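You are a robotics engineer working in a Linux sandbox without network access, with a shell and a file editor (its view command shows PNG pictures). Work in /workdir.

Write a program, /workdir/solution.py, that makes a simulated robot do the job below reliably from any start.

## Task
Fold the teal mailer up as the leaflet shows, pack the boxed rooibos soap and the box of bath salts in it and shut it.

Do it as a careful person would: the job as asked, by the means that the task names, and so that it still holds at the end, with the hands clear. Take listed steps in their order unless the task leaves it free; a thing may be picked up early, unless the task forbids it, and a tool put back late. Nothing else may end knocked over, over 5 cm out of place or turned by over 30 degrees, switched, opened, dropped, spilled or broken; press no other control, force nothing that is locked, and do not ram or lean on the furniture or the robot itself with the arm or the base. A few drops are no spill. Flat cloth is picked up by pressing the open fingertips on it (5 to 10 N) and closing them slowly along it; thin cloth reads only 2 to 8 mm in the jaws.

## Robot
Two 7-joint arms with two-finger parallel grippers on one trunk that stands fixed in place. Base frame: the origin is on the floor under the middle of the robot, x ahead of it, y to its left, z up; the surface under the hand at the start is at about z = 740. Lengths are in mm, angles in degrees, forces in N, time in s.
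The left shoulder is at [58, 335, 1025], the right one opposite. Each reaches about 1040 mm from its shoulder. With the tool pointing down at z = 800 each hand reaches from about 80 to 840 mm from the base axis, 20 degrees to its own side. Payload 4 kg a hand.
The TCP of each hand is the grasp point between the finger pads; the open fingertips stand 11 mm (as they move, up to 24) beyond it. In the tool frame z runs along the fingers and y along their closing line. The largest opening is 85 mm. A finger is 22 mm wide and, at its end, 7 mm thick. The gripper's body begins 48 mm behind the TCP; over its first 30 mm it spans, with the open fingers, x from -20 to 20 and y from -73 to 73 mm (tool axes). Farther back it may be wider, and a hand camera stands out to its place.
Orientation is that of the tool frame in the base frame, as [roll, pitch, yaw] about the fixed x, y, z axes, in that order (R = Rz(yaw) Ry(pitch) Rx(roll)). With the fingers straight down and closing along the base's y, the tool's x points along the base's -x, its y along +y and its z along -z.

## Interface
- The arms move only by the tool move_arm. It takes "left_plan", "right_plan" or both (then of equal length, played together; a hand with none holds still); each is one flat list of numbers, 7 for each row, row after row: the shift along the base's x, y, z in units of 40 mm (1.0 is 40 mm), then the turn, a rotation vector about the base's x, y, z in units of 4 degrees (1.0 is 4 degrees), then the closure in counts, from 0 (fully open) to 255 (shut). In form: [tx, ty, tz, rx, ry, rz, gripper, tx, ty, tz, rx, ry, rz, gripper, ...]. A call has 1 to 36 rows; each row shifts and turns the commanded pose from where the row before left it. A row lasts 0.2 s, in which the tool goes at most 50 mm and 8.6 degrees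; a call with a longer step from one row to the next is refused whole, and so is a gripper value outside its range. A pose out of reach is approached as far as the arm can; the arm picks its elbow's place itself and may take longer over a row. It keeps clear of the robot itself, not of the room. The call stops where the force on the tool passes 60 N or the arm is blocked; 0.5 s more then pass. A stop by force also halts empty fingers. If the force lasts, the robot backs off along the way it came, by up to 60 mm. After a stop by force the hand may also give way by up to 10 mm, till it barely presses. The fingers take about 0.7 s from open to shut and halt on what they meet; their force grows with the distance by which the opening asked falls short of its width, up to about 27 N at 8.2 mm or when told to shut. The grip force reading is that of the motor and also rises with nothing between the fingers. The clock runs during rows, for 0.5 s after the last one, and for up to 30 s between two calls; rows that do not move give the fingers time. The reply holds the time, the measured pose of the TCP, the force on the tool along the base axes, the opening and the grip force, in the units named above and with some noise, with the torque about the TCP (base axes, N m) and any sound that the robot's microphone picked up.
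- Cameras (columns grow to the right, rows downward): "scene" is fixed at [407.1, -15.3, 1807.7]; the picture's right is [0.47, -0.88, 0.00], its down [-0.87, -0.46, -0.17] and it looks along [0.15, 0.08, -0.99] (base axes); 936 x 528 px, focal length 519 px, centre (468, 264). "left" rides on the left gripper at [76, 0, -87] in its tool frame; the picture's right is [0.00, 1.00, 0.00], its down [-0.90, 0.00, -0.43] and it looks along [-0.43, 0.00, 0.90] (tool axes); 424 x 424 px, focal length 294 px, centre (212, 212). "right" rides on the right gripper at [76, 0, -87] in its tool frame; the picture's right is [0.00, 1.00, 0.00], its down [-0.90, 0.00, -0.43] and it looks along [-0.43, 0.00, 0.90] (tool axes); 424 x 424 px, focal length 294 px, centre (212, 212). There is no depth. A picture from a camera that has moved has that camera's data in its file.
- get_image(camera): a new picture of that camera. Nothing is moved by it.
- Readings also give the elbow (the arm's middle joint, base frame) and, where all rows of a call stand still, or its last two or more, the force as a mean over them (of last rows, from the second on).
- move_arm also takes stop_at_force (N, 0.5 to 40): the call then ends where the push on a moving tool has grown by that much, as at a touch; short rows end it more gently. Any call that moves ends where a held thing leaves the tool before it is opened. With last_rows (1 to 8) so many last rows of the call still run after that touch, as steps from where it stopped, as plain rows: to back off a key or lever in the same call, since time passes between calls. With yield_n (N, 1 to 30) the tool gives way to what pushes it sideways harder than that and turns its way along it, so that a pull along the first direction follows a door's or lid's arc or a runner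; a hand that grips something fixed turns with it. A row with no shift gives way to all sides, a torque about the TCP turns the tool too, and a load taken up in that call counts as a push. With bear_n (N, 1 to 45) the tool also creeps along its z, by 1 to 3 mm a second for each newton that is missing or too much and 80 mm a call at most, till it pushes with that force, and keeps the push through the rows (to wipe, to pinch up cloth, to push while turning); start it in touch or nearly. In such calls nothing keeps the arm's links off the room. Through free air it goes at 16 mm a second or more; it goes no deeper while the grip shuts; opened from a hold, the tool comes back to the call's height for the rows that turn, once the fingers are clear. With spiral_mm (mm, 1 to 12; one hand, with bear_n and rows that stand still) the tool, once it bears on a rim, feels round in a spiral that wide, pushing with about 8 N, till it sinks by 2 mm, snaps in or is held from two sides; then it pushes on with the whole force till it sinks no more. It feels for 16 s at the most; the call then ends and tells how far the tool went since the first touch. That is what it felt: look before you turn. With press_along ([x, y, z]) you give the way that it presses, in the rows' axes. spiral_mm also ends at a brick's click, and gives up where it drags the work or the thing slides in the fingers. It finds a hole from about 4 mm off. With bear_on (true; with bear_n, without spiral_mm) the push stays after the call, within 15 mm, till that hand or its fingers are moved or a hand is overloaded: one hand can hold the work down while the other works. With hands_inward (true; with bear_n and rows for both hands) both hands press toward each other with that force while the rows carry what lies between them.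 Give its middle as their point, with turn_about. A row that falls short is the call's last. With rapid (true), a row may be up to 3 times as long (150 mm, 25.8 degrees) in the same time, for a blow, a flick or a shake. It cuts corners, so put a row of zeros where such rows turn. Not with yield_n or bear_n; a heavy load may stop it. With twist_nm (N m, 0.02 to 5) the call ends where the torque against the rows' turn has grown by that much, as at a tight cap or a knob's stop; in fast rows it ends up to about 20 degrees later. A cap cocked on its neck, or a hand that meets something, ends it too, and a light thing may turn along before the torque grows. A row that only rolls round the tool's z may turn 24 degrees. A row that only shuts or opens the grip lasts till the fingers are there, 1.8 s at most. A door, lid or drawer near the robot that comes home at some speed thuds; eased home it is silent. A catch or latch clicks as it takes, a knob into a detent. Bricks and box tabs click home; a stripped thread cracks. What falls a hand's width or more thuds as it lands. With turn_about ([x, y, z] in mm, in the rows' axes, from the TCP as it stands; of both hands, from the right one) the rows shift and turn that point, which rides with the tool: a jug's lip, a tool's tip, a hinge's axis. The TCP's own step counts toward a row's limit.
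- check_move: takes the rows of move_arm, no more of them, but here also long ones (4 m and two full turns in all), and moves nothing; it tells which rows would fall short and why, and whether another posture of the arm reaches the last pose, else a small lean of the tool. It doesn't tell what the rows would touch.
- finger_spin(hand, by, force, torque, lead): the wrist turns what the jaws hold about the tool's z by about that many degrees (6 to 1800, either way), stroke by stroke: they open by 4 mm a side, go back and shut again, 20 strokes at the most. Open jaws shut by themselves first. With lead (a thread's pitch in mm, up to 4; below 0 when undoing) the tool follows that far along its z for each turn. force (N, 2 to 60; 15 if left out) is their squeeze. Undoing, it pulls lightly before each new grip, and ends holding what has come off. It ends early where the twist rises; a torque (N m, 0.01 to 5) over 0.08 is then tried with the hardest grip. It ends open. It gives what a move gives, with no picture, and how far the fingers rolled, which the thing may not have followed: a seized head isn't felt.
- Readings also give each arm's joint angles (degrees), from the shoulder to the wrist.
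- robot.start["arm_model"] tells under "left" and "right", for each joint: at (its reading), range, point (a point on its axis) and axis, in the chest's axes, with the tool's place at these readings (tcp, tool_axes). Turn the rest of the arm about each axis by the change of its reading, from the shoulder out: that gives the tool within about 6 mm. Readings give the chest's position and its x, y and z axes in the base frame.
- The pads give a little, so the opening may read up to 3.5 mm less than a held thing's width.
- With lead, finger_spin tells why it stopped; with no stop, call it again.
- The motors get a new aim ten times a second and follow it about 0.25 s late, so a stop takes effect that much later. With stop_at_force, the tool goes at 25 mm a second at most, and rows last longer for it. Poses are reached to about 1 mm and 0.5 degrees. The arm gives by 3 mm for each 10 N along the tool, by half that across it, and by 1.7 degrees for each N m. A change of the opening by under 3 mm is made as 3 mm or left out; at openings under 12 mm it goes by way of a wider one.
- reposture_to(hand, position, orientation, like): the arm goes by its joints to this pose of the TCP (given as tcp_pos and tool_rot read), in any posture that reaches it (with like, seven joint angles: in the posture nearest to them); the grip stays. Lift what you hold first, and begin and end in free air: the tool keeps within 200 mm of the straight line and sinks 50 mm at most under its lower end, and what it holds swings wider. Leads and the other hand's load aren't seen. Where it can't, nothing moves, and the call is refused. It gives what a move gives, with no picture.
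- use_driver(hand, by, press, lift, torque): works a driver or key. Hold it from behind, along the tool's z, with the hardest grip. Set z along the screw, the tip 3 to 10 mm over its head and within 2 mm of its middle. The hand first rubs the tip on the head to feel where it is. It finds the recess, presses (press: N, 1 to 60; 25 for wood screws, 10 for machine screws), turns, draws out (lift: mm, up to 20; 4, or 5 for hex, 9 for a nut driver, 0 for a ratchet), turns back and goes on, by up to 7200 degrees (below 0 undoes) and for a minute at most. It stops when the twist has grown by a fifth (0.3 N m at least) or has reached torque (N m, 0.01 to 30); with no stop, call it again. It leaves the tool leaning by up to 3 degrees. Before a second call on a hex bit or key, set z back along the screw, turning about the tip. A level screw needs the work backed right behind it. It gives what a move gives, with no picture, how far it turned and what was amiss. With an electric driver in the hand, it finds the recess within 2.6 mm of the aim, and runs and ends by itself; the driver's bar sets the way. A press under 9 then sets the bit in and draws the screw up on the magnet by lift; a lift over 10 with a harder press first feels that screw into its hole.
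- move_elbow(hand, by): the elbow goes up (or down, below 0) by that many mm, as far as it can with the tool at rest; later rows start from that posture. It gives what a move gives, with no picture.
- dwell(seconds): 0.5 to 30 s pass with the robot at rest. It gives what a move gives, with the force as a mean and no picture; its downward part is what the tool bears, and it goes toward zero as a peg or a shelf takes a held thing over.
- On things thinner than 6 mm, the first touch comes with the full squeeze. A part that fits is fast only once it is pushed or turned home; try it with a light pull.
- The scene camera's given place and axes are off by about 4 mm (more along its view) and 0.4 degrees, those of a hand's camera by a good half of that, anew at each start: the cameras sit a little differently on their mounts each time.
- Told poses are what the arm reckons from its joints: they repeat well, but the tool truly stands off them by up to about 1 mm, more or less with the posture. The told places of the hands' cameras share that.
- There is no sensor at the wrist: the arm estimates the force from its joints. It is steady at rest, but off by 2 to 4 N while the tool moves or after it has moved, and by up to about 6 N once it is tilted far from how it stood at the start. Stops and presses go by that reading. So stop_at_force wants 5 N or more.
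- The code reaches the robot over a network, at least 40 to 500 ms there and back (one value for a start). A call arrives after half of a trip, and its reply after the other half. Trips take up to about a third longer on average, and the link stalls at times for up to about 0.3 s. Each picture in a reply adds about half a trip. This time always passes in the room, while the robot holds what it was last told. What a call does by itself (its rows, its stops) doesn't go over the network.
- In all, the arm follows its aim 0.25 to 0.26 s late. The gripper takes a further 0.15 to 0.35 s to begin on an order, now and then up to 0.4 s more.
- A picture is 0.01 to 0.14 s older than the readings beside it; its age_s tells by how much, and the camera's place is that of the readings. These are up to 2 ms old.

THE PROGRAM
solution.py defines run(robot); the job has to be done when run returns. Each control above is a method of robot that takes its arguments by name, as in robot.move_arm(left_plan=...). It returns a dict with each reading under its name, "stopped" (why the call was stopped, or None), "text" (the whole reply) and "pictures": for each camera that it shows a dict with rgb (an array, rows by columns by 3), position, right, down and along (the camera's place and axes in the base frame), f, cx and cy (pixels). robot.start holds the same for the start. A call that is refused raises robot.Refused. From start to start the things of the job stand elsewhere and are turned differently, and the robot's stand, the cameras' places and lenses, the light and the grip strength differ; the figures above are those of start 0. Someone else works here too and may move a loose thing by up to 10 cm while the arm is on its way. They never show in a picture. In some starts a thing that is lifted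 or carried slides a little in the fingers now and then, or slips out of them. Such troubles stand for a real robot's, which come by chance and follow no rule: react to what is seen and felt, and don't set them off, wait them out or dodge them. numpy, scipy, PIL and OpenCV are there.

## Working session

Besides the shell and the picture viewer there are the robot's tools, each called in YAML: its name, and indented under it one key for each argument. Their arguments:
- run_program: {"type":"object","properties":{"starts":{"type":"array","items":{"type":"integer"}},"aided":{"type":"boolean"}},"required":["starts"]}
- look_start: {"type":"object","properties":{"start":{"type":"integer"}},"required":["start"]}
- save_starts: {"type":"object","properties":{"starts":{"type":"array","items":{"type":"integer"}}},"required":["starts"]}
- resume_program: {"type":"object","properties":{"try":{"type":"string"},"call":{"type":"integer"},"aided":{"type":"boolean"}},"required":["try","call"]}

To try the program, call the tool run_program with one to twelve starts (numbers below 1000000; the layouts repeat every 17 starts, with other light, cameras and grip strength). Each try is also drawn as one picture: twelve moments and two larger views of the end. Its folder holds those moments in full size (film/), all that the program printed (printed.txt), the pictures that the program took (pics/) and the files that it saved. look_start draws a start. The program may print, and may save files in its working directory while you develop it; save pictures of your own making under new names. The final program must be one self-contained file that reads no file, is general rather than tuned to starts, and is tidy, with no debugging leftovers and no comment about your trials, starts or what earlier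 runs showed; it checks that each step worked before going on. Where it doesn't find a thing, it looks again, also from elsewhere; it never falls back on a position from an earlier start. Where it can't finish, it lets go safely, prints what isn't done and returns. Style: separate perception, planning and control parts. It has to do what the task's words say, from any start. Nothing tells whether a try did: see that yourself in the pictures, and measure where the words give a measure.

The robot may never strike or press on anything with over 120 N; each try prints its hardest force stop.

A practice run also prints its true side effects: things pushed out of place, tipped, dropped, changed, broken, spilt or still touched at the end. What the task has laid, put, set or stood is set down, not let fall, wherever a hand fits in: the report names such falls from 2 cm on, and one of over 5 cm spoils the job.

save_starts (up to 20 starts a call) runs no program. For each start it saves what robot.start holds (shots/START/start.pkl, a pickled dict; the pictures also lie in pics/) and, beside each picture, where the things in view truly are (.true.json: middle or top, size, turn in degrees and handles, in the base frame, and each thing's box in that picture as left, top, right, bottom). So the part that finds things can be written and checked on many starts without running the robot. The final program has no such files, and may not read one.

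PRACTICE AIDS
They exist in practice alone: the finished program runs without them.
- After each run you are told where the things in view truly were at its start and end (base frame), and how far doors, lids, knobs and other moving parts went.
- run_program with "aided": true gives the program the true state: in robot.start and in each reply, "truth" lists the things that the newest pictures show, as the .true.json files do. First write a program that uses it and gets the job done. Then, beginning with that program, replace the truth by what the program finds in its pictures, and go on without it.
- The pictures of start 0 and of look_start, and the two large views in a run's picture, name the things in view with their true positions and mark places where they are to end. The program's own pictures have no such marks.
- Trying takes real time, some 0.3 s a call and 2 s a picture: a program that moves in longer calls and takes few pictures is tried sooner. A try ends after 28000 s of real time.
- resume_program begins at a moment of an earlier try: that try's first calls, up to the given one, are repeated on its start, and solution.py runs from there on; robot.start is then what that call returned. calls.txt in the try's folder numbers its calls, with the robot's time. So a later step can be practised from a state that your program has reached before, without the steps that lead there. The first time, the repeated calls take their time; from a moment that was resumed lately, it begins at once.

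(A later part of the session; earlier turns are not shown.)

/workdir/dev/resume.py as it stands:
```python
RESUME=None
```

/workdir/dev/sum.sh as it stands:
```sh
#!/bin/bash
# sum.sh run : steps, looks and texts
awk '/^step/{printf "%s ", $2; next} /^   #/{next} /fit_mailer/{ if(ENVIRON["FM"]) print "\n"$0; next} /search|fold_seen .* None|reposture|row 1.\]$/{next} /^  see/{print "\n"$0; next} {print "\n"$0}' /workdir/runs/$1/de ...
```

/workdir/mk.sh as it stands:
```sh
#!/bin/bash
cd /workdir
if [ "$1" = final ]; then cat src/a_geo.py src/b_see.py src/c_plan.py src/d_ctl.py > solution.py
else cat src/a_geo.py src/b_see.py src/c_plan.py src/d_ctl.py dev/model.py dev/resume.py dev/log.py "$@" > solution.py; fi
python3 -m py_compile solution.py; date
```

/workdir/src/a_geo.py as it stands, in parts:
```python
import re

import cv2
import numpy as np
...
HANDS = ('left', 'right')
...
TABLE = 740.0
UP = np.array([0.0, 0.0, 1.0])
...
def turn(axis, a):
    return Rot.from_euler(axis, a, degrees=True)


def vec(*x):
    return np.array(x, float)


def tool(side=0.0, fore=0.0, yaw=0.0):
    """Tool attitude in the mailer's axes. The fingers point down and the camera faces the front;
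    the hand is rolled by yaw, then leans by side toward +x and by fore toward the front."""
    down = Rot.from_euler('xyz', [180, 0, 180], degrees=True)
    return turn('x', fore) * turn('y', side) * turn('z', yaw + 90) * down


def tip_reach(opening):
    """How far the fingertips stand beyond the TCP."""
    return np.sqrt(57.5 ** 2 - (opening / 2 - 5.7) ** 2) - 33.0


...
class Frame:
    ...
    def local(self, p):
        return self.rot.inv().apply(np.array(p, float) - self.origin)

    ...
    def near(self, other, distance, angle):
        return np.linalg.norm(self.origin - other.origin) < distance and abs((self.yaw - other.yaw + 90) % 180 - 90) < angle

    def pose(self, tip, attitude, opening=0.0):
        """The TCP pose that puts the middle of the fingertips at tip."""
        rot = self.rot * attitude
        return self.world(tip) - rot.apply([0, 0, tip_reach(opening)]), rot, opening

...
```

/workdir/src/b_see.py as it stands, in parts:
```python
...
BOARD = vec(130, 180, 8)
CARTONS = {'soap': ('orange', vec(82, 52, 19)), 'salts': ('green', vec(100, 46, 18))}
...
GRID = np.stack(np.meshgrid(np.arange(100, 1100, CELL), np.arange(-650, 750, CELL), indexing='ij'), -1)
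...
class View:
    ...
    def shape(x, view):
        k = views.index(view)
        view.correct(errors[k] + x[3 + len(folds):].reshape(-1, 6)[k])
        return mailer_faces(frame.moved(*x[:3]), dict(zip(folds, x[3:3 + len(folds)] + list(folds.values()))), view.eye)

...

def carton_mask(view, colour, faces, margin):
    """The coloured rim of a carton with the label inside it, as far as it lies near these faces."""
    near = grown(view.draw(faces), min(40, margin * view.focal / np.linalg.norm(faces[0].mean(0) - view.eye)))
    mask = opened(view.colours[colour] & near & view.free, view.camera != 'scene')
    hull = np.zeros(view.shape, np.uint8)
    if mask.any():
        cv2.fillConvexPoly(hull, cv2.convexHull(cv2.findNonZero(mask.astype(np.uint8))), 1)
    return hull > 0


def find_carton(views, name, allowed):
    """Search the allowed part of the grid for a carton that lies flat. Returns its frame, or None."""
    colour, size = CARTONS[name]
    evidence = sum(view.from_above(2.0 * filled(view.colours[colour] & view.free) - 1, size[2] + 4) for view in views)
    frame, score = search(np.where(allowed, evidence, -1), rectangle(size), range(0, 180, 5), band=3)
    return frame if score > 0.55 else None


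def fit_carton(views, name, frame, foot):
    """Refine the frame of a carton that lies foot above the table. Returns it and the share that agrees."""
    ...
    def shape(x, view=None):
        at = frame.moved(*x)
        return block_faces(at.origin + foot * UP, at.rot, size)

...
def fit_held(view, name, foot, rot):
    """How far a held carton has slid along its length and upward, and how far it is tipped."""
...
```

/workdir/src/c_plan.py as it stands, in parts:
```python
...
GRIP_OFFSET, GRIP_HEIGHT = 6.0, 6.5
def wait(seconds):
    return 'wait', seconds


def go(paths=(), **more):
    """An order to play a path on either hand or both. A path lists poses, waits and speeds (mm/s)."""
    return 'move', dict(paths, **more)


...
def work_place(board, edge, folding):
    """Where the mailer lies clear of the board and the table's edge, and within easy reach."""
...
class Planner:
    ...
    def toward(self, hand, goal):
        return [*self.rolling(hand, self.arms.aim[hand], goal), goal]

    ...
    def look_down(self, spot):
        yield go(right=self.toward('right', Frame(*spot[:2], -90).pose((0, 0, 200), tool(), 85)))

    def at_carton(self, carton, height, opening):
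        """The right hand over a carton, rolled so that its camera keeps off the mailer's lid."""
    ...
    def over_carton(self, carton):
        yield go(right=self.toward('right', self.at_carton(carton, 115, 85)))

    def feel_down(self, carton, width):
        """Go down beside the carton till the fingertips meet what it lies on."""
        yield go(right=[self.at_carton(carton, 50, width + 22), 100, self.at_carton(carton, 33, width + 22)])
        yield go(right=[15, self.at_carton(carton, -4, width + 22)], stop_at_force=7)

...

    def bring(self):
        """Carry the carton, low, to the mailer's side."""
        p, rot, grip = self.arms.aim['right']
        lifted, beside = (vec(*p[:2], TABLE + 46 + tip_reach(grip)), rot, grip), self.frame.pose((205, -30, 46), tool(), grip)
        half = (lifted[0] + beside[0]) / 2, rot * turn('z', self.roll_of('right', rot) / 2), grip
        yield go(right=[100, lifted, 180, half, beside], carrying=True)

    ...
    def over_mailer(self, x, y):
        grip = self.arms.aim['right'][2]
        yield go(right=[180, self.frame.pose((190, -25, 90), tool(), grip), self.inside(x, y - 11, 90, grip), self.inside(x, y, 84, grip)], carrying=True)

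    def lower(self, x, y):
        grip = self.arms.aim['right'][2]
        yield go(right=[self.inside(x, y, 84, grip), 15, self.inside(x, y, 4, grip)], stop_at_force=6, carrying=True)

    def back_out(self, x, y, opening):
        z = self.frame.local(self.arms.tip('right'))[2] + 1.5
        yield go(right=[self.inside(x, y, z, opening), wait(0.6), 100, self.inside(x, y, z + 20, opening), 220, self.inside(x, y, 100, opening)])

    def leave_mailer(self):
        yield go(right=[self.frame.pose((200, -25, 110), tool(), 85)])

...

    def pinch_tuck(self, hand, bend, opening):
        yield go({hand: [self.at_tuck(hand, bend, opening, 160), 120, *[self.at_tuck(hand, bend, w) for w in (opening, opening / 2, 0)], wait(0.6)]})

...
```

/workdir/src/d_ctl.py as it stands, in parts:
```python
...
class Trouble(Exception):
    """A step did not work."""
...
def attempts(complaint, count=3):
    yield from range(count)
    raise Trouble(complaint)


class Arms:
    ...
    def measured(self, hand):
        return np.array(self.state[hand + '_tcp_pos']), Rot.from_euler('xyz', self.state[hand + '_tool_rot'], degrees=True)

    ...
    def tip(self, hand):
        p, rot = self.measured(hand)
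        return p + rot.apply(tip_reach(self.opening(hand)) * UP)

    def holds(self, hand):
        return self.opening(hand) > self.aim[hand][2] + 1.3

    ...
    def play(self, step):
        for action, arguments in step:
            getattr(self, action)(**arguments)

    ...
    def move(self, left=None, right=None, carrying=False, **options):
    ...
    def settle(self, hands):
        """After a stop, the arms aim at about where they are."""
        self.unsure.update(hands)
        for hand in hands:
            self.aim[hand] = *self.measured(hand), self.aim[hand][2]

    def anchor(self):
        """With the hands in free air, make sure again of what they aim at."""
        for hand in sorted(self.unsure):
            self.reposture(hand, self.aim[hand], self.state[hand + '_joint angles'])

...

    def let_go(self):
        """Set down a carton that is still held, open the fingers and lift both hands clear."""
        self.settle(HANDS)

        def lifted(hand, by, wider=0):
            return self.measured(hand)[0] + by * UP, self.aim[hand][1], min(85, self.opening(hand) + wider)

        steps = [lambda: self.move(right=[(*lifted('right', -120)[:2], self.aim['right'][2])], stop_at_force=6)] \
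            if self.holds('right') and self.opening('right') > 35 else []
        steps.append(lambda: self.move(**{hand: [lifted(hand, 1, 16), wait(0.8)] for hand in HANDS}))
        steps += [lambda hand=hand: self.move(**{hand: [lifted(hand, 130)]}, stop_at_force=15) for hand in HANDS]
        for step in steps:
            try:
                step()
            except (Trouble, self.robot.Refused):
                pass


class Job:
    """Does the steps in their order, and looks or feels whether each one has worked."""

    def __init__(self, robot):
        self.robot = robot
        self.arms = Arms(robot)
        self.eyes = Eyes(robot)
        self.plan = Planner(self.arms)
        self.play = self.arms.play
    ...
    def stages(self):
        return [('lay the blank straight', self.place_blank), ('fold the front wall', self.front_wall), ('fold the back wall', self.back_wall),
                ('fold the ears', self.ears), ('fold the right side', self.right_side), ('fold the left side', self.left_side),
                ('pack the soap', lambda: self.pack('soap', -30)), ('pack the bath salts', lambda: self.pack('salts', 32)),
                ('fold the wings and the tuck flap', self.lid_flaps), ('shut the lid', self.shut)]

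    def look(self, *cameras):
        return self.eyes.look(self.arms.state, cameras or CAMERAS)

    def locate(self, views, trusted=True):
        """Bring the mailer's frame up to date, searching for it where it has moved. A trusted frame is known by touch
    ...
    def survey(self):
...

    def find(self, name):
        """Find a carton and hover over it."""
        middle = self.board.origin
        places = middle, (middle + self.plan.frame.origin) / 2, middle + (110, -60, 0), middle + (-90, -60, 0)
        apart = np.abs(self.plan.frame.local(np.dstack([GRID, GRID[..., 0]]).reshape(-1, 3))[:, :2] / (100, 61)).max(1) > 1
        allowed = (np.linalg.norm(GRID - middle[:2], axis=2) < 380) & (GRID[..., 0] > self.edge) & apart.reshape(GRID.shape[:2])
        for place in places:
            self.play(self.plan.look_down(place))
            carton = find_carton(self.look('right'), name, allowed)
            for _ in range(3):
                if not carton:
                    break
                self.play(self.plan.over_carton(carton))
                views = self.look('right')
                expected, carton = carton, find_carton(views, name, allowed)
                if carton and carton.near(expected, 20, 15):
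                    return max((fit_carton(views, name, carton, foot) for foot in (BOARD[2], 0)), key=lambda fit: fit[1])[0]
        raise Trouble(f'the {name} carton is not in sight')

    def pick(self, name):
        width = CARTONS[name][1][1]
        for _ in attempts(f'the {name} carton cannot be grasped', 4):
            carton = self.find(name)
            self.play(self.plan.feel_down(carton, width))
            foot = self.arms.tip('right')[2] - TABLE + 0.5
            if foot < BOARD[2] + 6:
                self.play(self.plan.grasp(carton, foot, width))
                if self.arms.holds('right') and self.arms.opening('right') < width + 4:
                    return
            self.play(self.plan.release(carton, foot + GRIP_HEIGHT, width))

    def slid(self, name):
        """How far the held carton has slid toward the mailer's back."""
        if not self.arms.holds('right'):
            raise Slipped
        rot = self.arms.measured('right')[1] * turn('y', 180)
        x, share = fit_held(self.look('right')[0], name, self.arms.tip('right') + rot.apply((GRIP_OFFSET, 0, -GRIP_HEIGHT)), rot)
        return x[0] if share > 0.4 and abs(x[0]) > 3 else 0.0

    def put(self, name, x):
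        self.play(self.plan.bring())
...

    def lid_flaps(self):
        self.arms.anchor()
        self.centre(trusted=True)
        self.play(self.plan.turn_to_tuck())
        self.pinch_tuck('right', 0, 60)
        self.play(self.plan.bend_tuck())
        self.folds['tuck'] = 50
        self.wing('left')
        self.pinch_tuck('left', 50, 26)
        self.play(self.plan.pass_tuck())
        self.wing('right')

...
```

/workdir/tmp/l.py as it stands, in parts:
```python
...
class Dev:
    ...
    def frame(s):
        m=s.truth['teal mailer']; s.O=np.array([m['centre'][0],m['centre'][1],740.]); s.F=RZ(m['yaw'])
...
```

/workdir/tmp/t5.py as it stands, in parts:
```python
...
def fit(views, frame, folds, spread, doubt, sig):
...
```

```bash
cd /workdir && python3 - <<'E'
p='src/c_plan.py'; s=open(p).read()
old=s[s.index("    def feel_down(self"):s.index("    def bring(self)")]
new='''    def feel_down(self, carton, opening):
        """Go down beside the carton till the fingertips meet what it lies on."""
        yield go(right=[self.at_carton(carton, 50, opening), 100, self.at_carton(carton, 33, opening)])
        yield go(right=[15, self.at_carton(carton, -4, opening)], stop_at_force=7)

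    def grasp(self, carton, height, opening, width):
        yield go(right=[60, self.at_carton(carton, height, opening), self.at_carton(carton, height, width - 4), wait(0.6)])

    def release(self, carton, height, opening):
        """Open the fingers where they are and lift them off a carton that they have not taken well."""
        yield go(right=[self.at_carton(carton, height, opening), wait(0.6), self.at_carton(carton, 60, opening)])

    def lift_empty(self):
        p, rot, grip = self.arms.aim['right']
        yield go(right=[(p, rot, grip + 8), wait(0.4), 100, (vec(*p[:2], TABLE + 100 + tip_reach(grip)), rot, grip + 8)])

'''
s=s.replace(old,new)
s=s.replace('''    def leave_mailer(self):
''','''    def look_inside(self):
        yield go(right=self.toward('right', self.frame.pose((0, 0, 130), tool(), 85)))

    def leave_mailer(self):
''')
open(p,'w').write(s)

p='src/d_ctl.py'; s=open(p).read()
old=s[s.index("    def find(self, name):"):s.index("    def pinch_tuck(self, hand, bend, opening):")]
new='''    def find(self, name):
        """Find a carton outside the mailer and hover over it."""
        middle = self.board.origin
        places = middle, (middle + self.plan.frame.origin) / 2, middle + (110, -60, 0), middle + (-90, -60, 0)
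        allowed = (np.linalg.norm(GRID - middle[:2], axis=2) < 380) & (GRID[..., 0] > self.edge) & ~footprint(self.plan.frame)
        for place in places:
            self.play(self.plan.look_down(place))
            carton = find_carton(self.look('right'), name, allowed)
            for _ in range(3):
                if not carton:
                    break
                self.play(self.plan.over_carton(carton))
                views = self.look('right')
                expected, carton = carton, find_carton(views, name, allowed)
                if carton and carton.near(expected, 20, 15):
                    return max((fit_carton(views, name, carton, foot) for foot in (BOARD[2], 0)), key=lambda fit: fit[1])[0]
        raise Trouble(f'the {name} carton is not in sight')

    def slid(self, name):
        """How far the held carton sits off its place along its length, or None where that is not seen."""
        rot = self.arms.measured('right')[1] * turn('y', 180)
        x, share = fit_held(self.look('right')[0], name, self.arms.tip('right') + rot.apply((GRIP_OFFSET, 0, -GRIP_HEIGHT)), rot)
        return x[0] if share > 0.55 else None

    def pick(self, name):
        """Grasp a carton. Later attempts open the fingers less, in case something lies close beside it."""
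        width = CARTONS[name][1][1]
        for k in attempts(f'the {name} carton cannot be grasped', 5):
            carton, opening = self.find(name), width + max(8, 22 - 5 * k)
            self.play(self.plan.feel_down(carton, opening))
            height = self.arms.tip('right')[2] - TABLE + 0.5 + GRIP_HEIGHT
            if height < BOARD[2] + GRIP_HEIGHT + 6:
                self.play(self.plan.grasp(carton, height, opening, width))
                if self.arms.holds('right') and self.arms.opening('right') < width + 4:
                    slid = self.slid(name)
                    if k > 1 or slid is not None and abs(slid) < 7:
                        return
            self.play(self.plan.release(carton, height, opening))

    def carry(self, step):
        self.play(step)
        if not self.arms.holds('right'):
            raise Slipped

    def put(self, name, x):
        self.carry(self.plan.bring())
        self.locate(self.look())
        y = 4.0
        for _ in attempts(f'the {name} carton does not go into the mailer'):
            self.carry(self.plan.over_mailer(x, y))
            slid = self.slid(name) or 0
            y = 4.0 - slid * (abs(slid) > 3)
            self.carry(self.plan.lower(x, y))
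            if self.arms.tip('right')[2] - TABLE < 45:
                break
            self.carry(self.plan.back_out(x, y, self.arms.aim['right'][2]))
            self.locate(self.look(), trusted=False)
        self.play(self.plan.back_out(x, y, CARTONS[name][1][1] + 4))

    def lies_inside(self, name):
        self.play(self.plan.look_inside())
        return find_carton(self.look('right'), name, footprint(self.plan.frame)) is not None

    def pack(self, name, x):
        for _ in attempts(f'the {name} carton keeps slipping', 4):
            self.pick(name)
            try:
                self.put(name, x)
                inside = True
            except Slipped:
                self.play(self.plan.lift_empty())
                inside = self.lies_inside(name)
            self.play(self.plan.leave_mailer())
            self.arms.anchor()
            if inside:
                return

'''
s=s.replace(old,new)
s=s.replace('''    def lid_flaps(self):
        self.arms.anchor()
''','''    def lid_flaps(self):
''')
old=s[s.index("    def let_go(self):"):s.index("class Job:")]
new='''    def let_go(self):
        """Set down a carton that is still held, open the fingers and lift both hands clear."""
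        def lift(hand, by, opening, **options):
            with suppress(Trouble, self.robot.Refused):
                p, rot = self.measured(hand)
                self.move(**{hand: [(p + by * UP, rot, min(85, opening)), wait(0.8)]}, **options)

        self.settle(HANDS)
        if self.holds('right') and self.opening('right') > 35:
            lift('right', -120, self.aim['right'][2], stop_at_force=6)
        for hand in HANDS:
            lift(hand, 1, self.opening(hand) + 16)
        for hand in HANDS:
            lift(hand, 130, self.opening(hand), stop_at_force=15)


'''
s=s.replace(old,new)
open(p,'w').write(s)

p='src/a_geo.py'; s=open(p).read()
s=s.replace("import re\n","import re\nfrom contextlib import suppress\n")
open(p,'w').write(s)

p='src/b_see.py'; s=open(p).read()
s=s.replace('''def carton_mask(view''','''def footprint(frame):
    """The part of the grid that the folded mailer stands on."""
    cells = frame.local(np.dstack([GRID, GRID[..., 0]]).reshape(-1, 3))
    return (abs(cells[:, :2]) < (100, 61)).all(1).reshape(GRID.shape[:2])


def carton_mask(view''')
open(p,'w').write(s)
E
cat > dev/x3.py <<'E'
TAIL=1
def custom(job, stages):
    def prep():
        job.survey(); job.plan.frame=work_place(job.board,job.edge,False); job.locate=lambda *a,**k:None
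        job.play(iter([go(left=[job.plan.frame.pose((-300,0,250),tool(),85)])])); job.folds['left outer']=0
    return [('prep',prep)]+stages[6:8]
E
python3 dev/fake.py 3 | tail -3; ./mk.sh dev/x3.py
```

```text
  !! clear_hands left short 0 margin J4=8 [-48  24 -37 127 -21  -6  40]
The mailer is folded, packed and shut.
3 time 366
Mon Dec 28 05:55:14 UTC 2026
```

run_program:
  starts: [103,121]
  aided: true

```text
start 103: the program ran to its end; ended at 88 s after 54 calls; force stops 0; side effects: none; picture: runs/062_start103/film.png
truly, at the start (base frame, mm): teal mailer middle [508.0, 152.0, 741.0], turned -143.0 degrees; boxed rooibos soap middle [623.0, -222.0, 757.0], turned 112.0 degrees; teal mailer inside top [511.0, 148.0, 743.0], turned -143.0 degrees; box of bath salts middle [537.0, -256.0, 757.0], turned 112.0 degrees; teal mailer front wall middle [453.0, 223.0, 741.0], turned to 0.0 degrees (shut 90.0, open 0.0); teal mailer back wall middle [563.0, 80.0, 741.0], turned to -0.0 degrees (shut 90.0, open 0.0); teal mailer left outer wall middle [611.0, 231.0, 741.0], turned to -0.0 degrees (shut 90.0, open 0.0); toiletries board middle [580.0, -239.0, 744.0], turned 112.0 degrees; teal mailer left front ear middle [550.0, 296.0, 741.0], turned to -0.0 degrees (shut 90.0, open 0.0); teal mailer left back ear middle [659.0, 154.0, 741.0], turned to 0.0 degrees (shut 90.0, open 0.0); teal mailer left wall top middle [639.0, 252.0, 741.0], turned to 0.0 degrees (shut 90.0, open 0.0); teal mailer right outer wall middle [405.0, 73.0, 741.0], turned to -0.0 degrees (shut 90.0, open 0.0); teal mailer right front ear middle [358.0, 149.0, 741.0], turned to -0.0 degrees (shut 90.0, open 0.0); teal mailer right back ear middle [466.0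, 7.0, 741.0], turned to 0.0 degrees (shut 90.0, open 0.0); teal mailer left inner wall middle [666.0, 273.0, 741.0], turned to 0.0 degrees (shut 90.0, open 0.0); teal mailer right wall top middle [377.0, 52.0, 741.0], turned to -0.0 degrees (shut 90.0, open 0.0)
truly, at the end (base frame, mm): teal mailer middle [509.0, 153.0, 741.0], turned -143.0 degrees; boxed rooibos soap middle [547.0, 166.0, 752.0], turned -179.0 degrees; teal mailer inside top [511.0, 150.0, 743.0], turned -143.0 degrees; box of bath salts middle [545.0, 98.0, 752.0], turned 180.0 degrees; teal mailer right lid wing middle [530.0, -57.0, 742.0], turned to 0.0 degrees (shut 90.0, open 0.0); teal mailer right back ear middle [466.0, 9.0, 742.0], turned to 0.0 degrees (shut 90.0, open 0.0); teal mailer lid middle [617.0, 11.0, 741.0], turned to -0.0 degrees (shut 90.0, open 0.0); teal mailer tuck flap middle [669.0, -57.0, 741.0], turned to -0.0 degrees (shut 90.0, open 0.0); teal mailer back wall middle [564.0, 81.0, 741.0], turned to 0.0 degrees (shut 90.0, open 0.0); toiletries board middle [580.0, -239.0, 744.0], turned 112.0 degrees; teal mailer right outer wall middle [405.0, 75.0, 742.0], turned to 0.0 degrees (shut 90.0, open 0.0); teal mailer right wall top middle [378.0, 53.0, 742.0], turned to -0.0 degrees (shut 90.0, open 0.0); teal mailer right inner wall middle [350.0, 33.0, 742.0], turned to -0.0 degrees (shut 90.0, open 0.0); teal mailer left lid wing middle [706.0, 77.0, 742.0], turned to 0.0 degrees (shut 90.0, open 0.0); teal mailer left front ear middle [551.0, 298.0, 742.0], turned to 0.0 degrees (shut 90.0, open 0.0); teal mailer left back ear middle [659.0, 156.0, 742.0], turned to 0.0 degrees (shut 90.0, open 0.0)
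truly, parts that move: teal mailer front wall turns from 90 (shut) to 0 (open) degrees: 0 at the start, 0 to 0 on the way, 0 at the end; teal mailer back wall turns from 90 (shut) to 0 (open) degrees: -0 at the start, -0 to -0 on the way, 0 at the end; teal mailer left outer wall turns from 90 (shut) to 0 (open) degrees: -0 at the start, -0 to -0 on the way, 0 at the end; teal mailer left front ear turns from 90 (shut) to 0 (open) degrees: -0 at the start, -0 to -0 on the way, 0 at the end; teal mailer left back ear turns from 90 (shut) to 0 (open) degrees: 0 at the start, 0 to 0 on the way, 0 at the end; teal mailer left wall top turns from 90 (shut) to 0 (open) degrees: 0 at the start, 0 to 0 on the way, -0 at the end; teal mailer right outer wall turns from 90 (shut) to 0 (open) degrees: -0 at the start, -0 to -0 on the way, 0 at the end; teal mailer right front ear turns from 90 (shut) to 0 (open) degrees: -0 at the start, -0 to -0 on the way, -0 at the end
The mailer is folded, packed and shut.

start 121: the program ran to its end; ended at 80 s after 40 calls; force stops 0; side effects: none; picture: runs/062_start121/film.png
truly, at the start (base frame, mm): teal mailer middle [593.0, 250.0, 741.0], turned -78.0 degrees; boxed rooibos soap middle [536.0, -71.0, 757.0], turned -121.0 degrees; teal mailer inside top [597.0, 251.0, 743.0], turned -78.0 degrees; box of bath salts middle [615.0, -119.0, 757.0], turned -121.0 degrees; teal mailer front wall middle [505.0, 232.0, 741.0], turned to 0.0 degrees (shut 90.0, open 0.0); teal mailer left front ear middle [482.0, 351.0, 741.0], turned to -0.0 degrees (shut 90.0, open 0.0); teal mailer left outer wall middle [567.0, 377.0, 741.0], turned to -0.0 degrees (shut 90.0, open 0.0); teal mailer left wall top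 middle [560.0, 412.0, 741.0], turned to 0.0 degrees (shut 90.0, open 0.0); teal mailer right front ear middle [530.0, 113.0, 741.0], turned to -0.0 degrees (shut 90.0, open 0.0); teal mailer left inner wall middle [553.0, 445.0, 741.0], turned to 0.0 degrees (shut 90.0, open 0.0); teal mailer right outer wall middle [620.0, 123.0, 741.0], turned to -0.0 degrees (shut 90.0, open 0.0); teal mailer back wall middle [682.0, 268.0, 741.0], turned to -0.0 degrees (shut 90.0, open 0.0); teal mailer left back ear middle [656.0, 387.0, 741.0], turned to 0.0 degrees (shut 90.0, open 0.0); teal mailer right wall top middle [627.0, 89.0, 741.0], turned to 0.0 degrees (shut 90.0, open 0.0); teal mailer right back ear middle [705.0, 149.0, 741.0], turned to 0.0 degrees (shut 90.0, open 0.0); teal mailer right inner wall middle [633.0, 55.0, 741.0], turned to 0.0 degrees (shut 90.0, open 0.0)
truly, at the end (base frame, mm): teal mailer middle [594.0, 252.0, 742.0], turned -78.0 degrees; boxed rooibos soap middle [553.0, 168.0, 752.0], turned 0.0 degrees; teal mailer inside top [598.0, 253.0, 743.0], turned -78.0 degrees; box of bath salts middle [550.0, 103.0, 752.0], turned 0.0 degrees; toiletries board middle [576.0, -95.0, 744.0], turned -121.0 degrees; teal mailer right inner wall middle [635.0, 57.0, 742.0], turned to 0.0 degrees (shut 90.0, open 0.0); teal mailer right front ear middle [532.0, 115.0, 741.0], turned to -0.0 degrees (shut 90.0, open 0.0); teal mailer right wall top middle [628.0, 90.0, 741.0], turned to 0.0 degrees (shut 90.0, open 0.0); teal mailer right outer wall middle [621.0, 124.0, 741.0], turned to -0.0 degrees (shut 90.0, open 0.0); teal mailer left inner wall middle [554.0, 447.0, 742.0], turned to -0.0 degrees (shut 90.0, open 0.0); teal mailer left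 wall top middle [561.0, 413.0, 742.0], turned to -0.0 degrees (shut 90.0, open 0.0); teal mailer left outer wall middle [568.0, 379.0, 742.0], turned to -0.0 degrees (shut 90.0, open 0.0); teal mailer left front ear middle [483.0, 352.0, 742.0], turned to 0.0 degrees (shut 90.0, open 0.0); teal mailer left back ear middle [657.0, 388.0, 742.0], turned to 0.0 degrees (shut 90.0, open 0.0); teal mailer right back ear middle [706.0, 151.0, 742.0], turned to 0.0 degrees (shut 90.0, open 0.0); teal mailer front wall middle [506.0, 234.0, 741.0], turned to 0.0 degrees (shut 90.0, open 0.0)
truly, parts that move: teal mailer front wall turns from 90 (shut) to 0 (open) degrees: 0 at the start, 0 to 0 on the way, 0 at the end; teal mailer left front ear turns from 90 (shut) to 0 (open) degrees: -0 at the start, -0 to -0 on the way, 0 at the end; teal mailer left outer wall turns from 90 (shut) to 0 (open) degrees: -0 at the start, -0 to -0 on the way, -0 at the end; teal mailer left wall top turns from 90 (shut) to 0 (open) degrees: 0 at the start, 0 to 0 on the way, -0 at the end; teal mailer right front ear turns from 90 (shut) to 0 (open) degrees: -0 at the start, -0 to -0 on the way, -0 at the end; teal mailer left inner wall turns from 90 (shut) to 0 (open) degrees: 0 at the start, 0 to 0 on the way, -0 at the end; teal mailer right outer wall turns from 90 (shut) to 0 (open) degrees: -0 at the start, -0 to -0 on the way, -0 at the end; teal mailer back wall turns from 90 (shut) to 0 (open) degrees: -0 at the start, -0 to -0 on the way, -0 at the end
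The mailer is folded, packed and shut.
```

```bash
cd /workdir; dev/sum.sh 062_start103 | cut -c1-170
```

```text
unwind unwind 
 find_board (([584., -242.]), 112) 0.1s
- look_down 
 see #3 [('soap', ([352., 78., 17.]), 202, 0), ('salts', ([386., -8., 17.]), 202, 0)]
 find_carton soap [624. -222.] err [-0.4 -0.9] -2.0 0.1s
over_carton 
 see #5 [('soap', ([352., 78., 17.]), 202, 0), ('salts', ([386., -8., 17.]), 202, 0)]
 find_carton soap [624. -226.] err [-4.1 0.6] -2.0 0.1s
 fit_carton soap foot 8.0 err [-2.3 0.4] -0.2 share 0.81 0.0s
 fit_carton soap foot 0 err [-2.8 -1.1] -0.2 share 0.52 0.0s
feel_down 
 TXT 7 ["stopped in row 13 (right hand): the force on the tool changed by as much as was asked; the commanded pose now lies on the row's line, as far along as the tool go
grasp 
 see #9 [('soap', ([352., 78., 17.]), 202, 0), ('salts', ([386., -8., 17.]), 202, 0)]
 fit_held [-1.5 1.3 0.1] share 1.00 true (([-2.7, -0.1, -1.2]), 0) 0.0s
bring 
 TXT 10 ['stopped in row 6 (right hand): the held thing left the tool; the commanded pose is now the measured one']
lift_empty look_inside 
 see #13 [('soap', ([341., 69., 17.]), 208, 0), ('salts', ([386., -8., 17.]), 202, 0)]
 find_carton soap None err None 0.0s
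leave_mailer look_down 
 see #18 [('soap', ([341., 69., 17.]), 208, 0), ('salts', ([386., -8., 17.]), 202, 0)]
 find_carton soap [616. -210.] err [-0.1 -2.2] -3.0 0.1s
over_carton 
 see #20 [('soap', ([341., 69., 17.]), 208, 0), ('salts', ([386., -8., 17.]), 202, 0)]
 find_carton soap [616. -214.] err [-3.6 -0.4] -3.0 0.1s
 fit_carton soap foot 8.0 err [-2.1 -0. ] -0.6 share 0.93 0.0s
 fit_carton soap foot 0 err [-2.8 -1.6] -0.4 share 0.53 0.0s
feel_down 
 TXT 22 ["stopped in row 13 (right hand): the force on the tool changed by as much as was asked; the commanded pose now lies on the row's line, as far along as the tool g
grasp 
 see #24 [('soap', ([341., 69., 17.]), 208, 0), ('salts', ([386., -8., 17.]), 202, 0)]
 fit_held [-0.8 2.1 -0.2] share 1.00 true (([-1.9, 0.3, -1.1]), 0) 0.0s
bring 
 see #28 [('soap', ([205., -27., 49.]), -90, 0), ('salts', ([386., -8., 17.]), 202, 0)]
over_mailer 
 see #30 [('soap', ([-30., 0., 86.]), -90, 4), ('salts', ([386., -8., 17.]), 202, 0)]
 fit_held [0.4 0.6 -0.5] share 1.00 true (([-2.5, -0.3, -1.2]), 4) 0.0s
lower 
 TXT 31 ["stopped in row 28 (right hand): the force on the tool changed by as much as was asked; the commanded pose now lies on the row's line, as far along as the tool g
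back_out leave_mailer look_down 
 see #37 [('salts', ([386., -8., 17.]), 202, 0)]
 find_carton salts [540. -258.] err [-3. -2.] -2.0 0.1s
over_carton 
 see #39 [('salts', ([386., -8., 17.]), 202, 0)]
 find_carton salts [536. -258.] err [-1.5 1.7] 3.0 0.1s
 fit_carton salts foot 8.0 err [-3.1 0.5] -0.2 share 1.00 0.0s
 fit_carton salts foot 0 err [-3.9 -0.4] 0.1 share 0.64 0.0s
feel_down 
 TXT 41 ["stopped in row 12 (right hand): the force on the tool changed by as much as was asked; the commanded pose now lies on the row's line, as far along as the tool g
grasp 
 see #43 [('salts', ([386., -9., 17.]), 202, 0)]
 fit_held [-0.8 -0. -0.2] share 1.00 true (([-4.2, -0. , -0.9]), 0) 0.0s
bring 
 see #47 [('soap', ([-29., 2., 12.]), -90, 0), ('salts', ([205., -27., 47.]), 270, 0)]
over_mailer 
 see #49 [('soap', ([-29., 2., 12.]), -90, 0), ('salts', ([31., 1., 86.]), -90, 4)]
 fit_held [-0.2 0.4 -1.5] share 1.00 true (([-3.2, 0.3, -0.8]), 4) 0.0s
lower 
 TXT 50 ["stopped in row 28 (right hand): the force on the tool changed by as much as was asked; the commanded pose now lies on the row's line, as far along as the tool g
back_out leave_mailer 
The mailer is folded, packed and shut.
```

```bash
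cd /workdir && ./mk.sh; cp -r src old/src_062
```

```text
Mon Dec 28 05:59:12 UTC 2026
```

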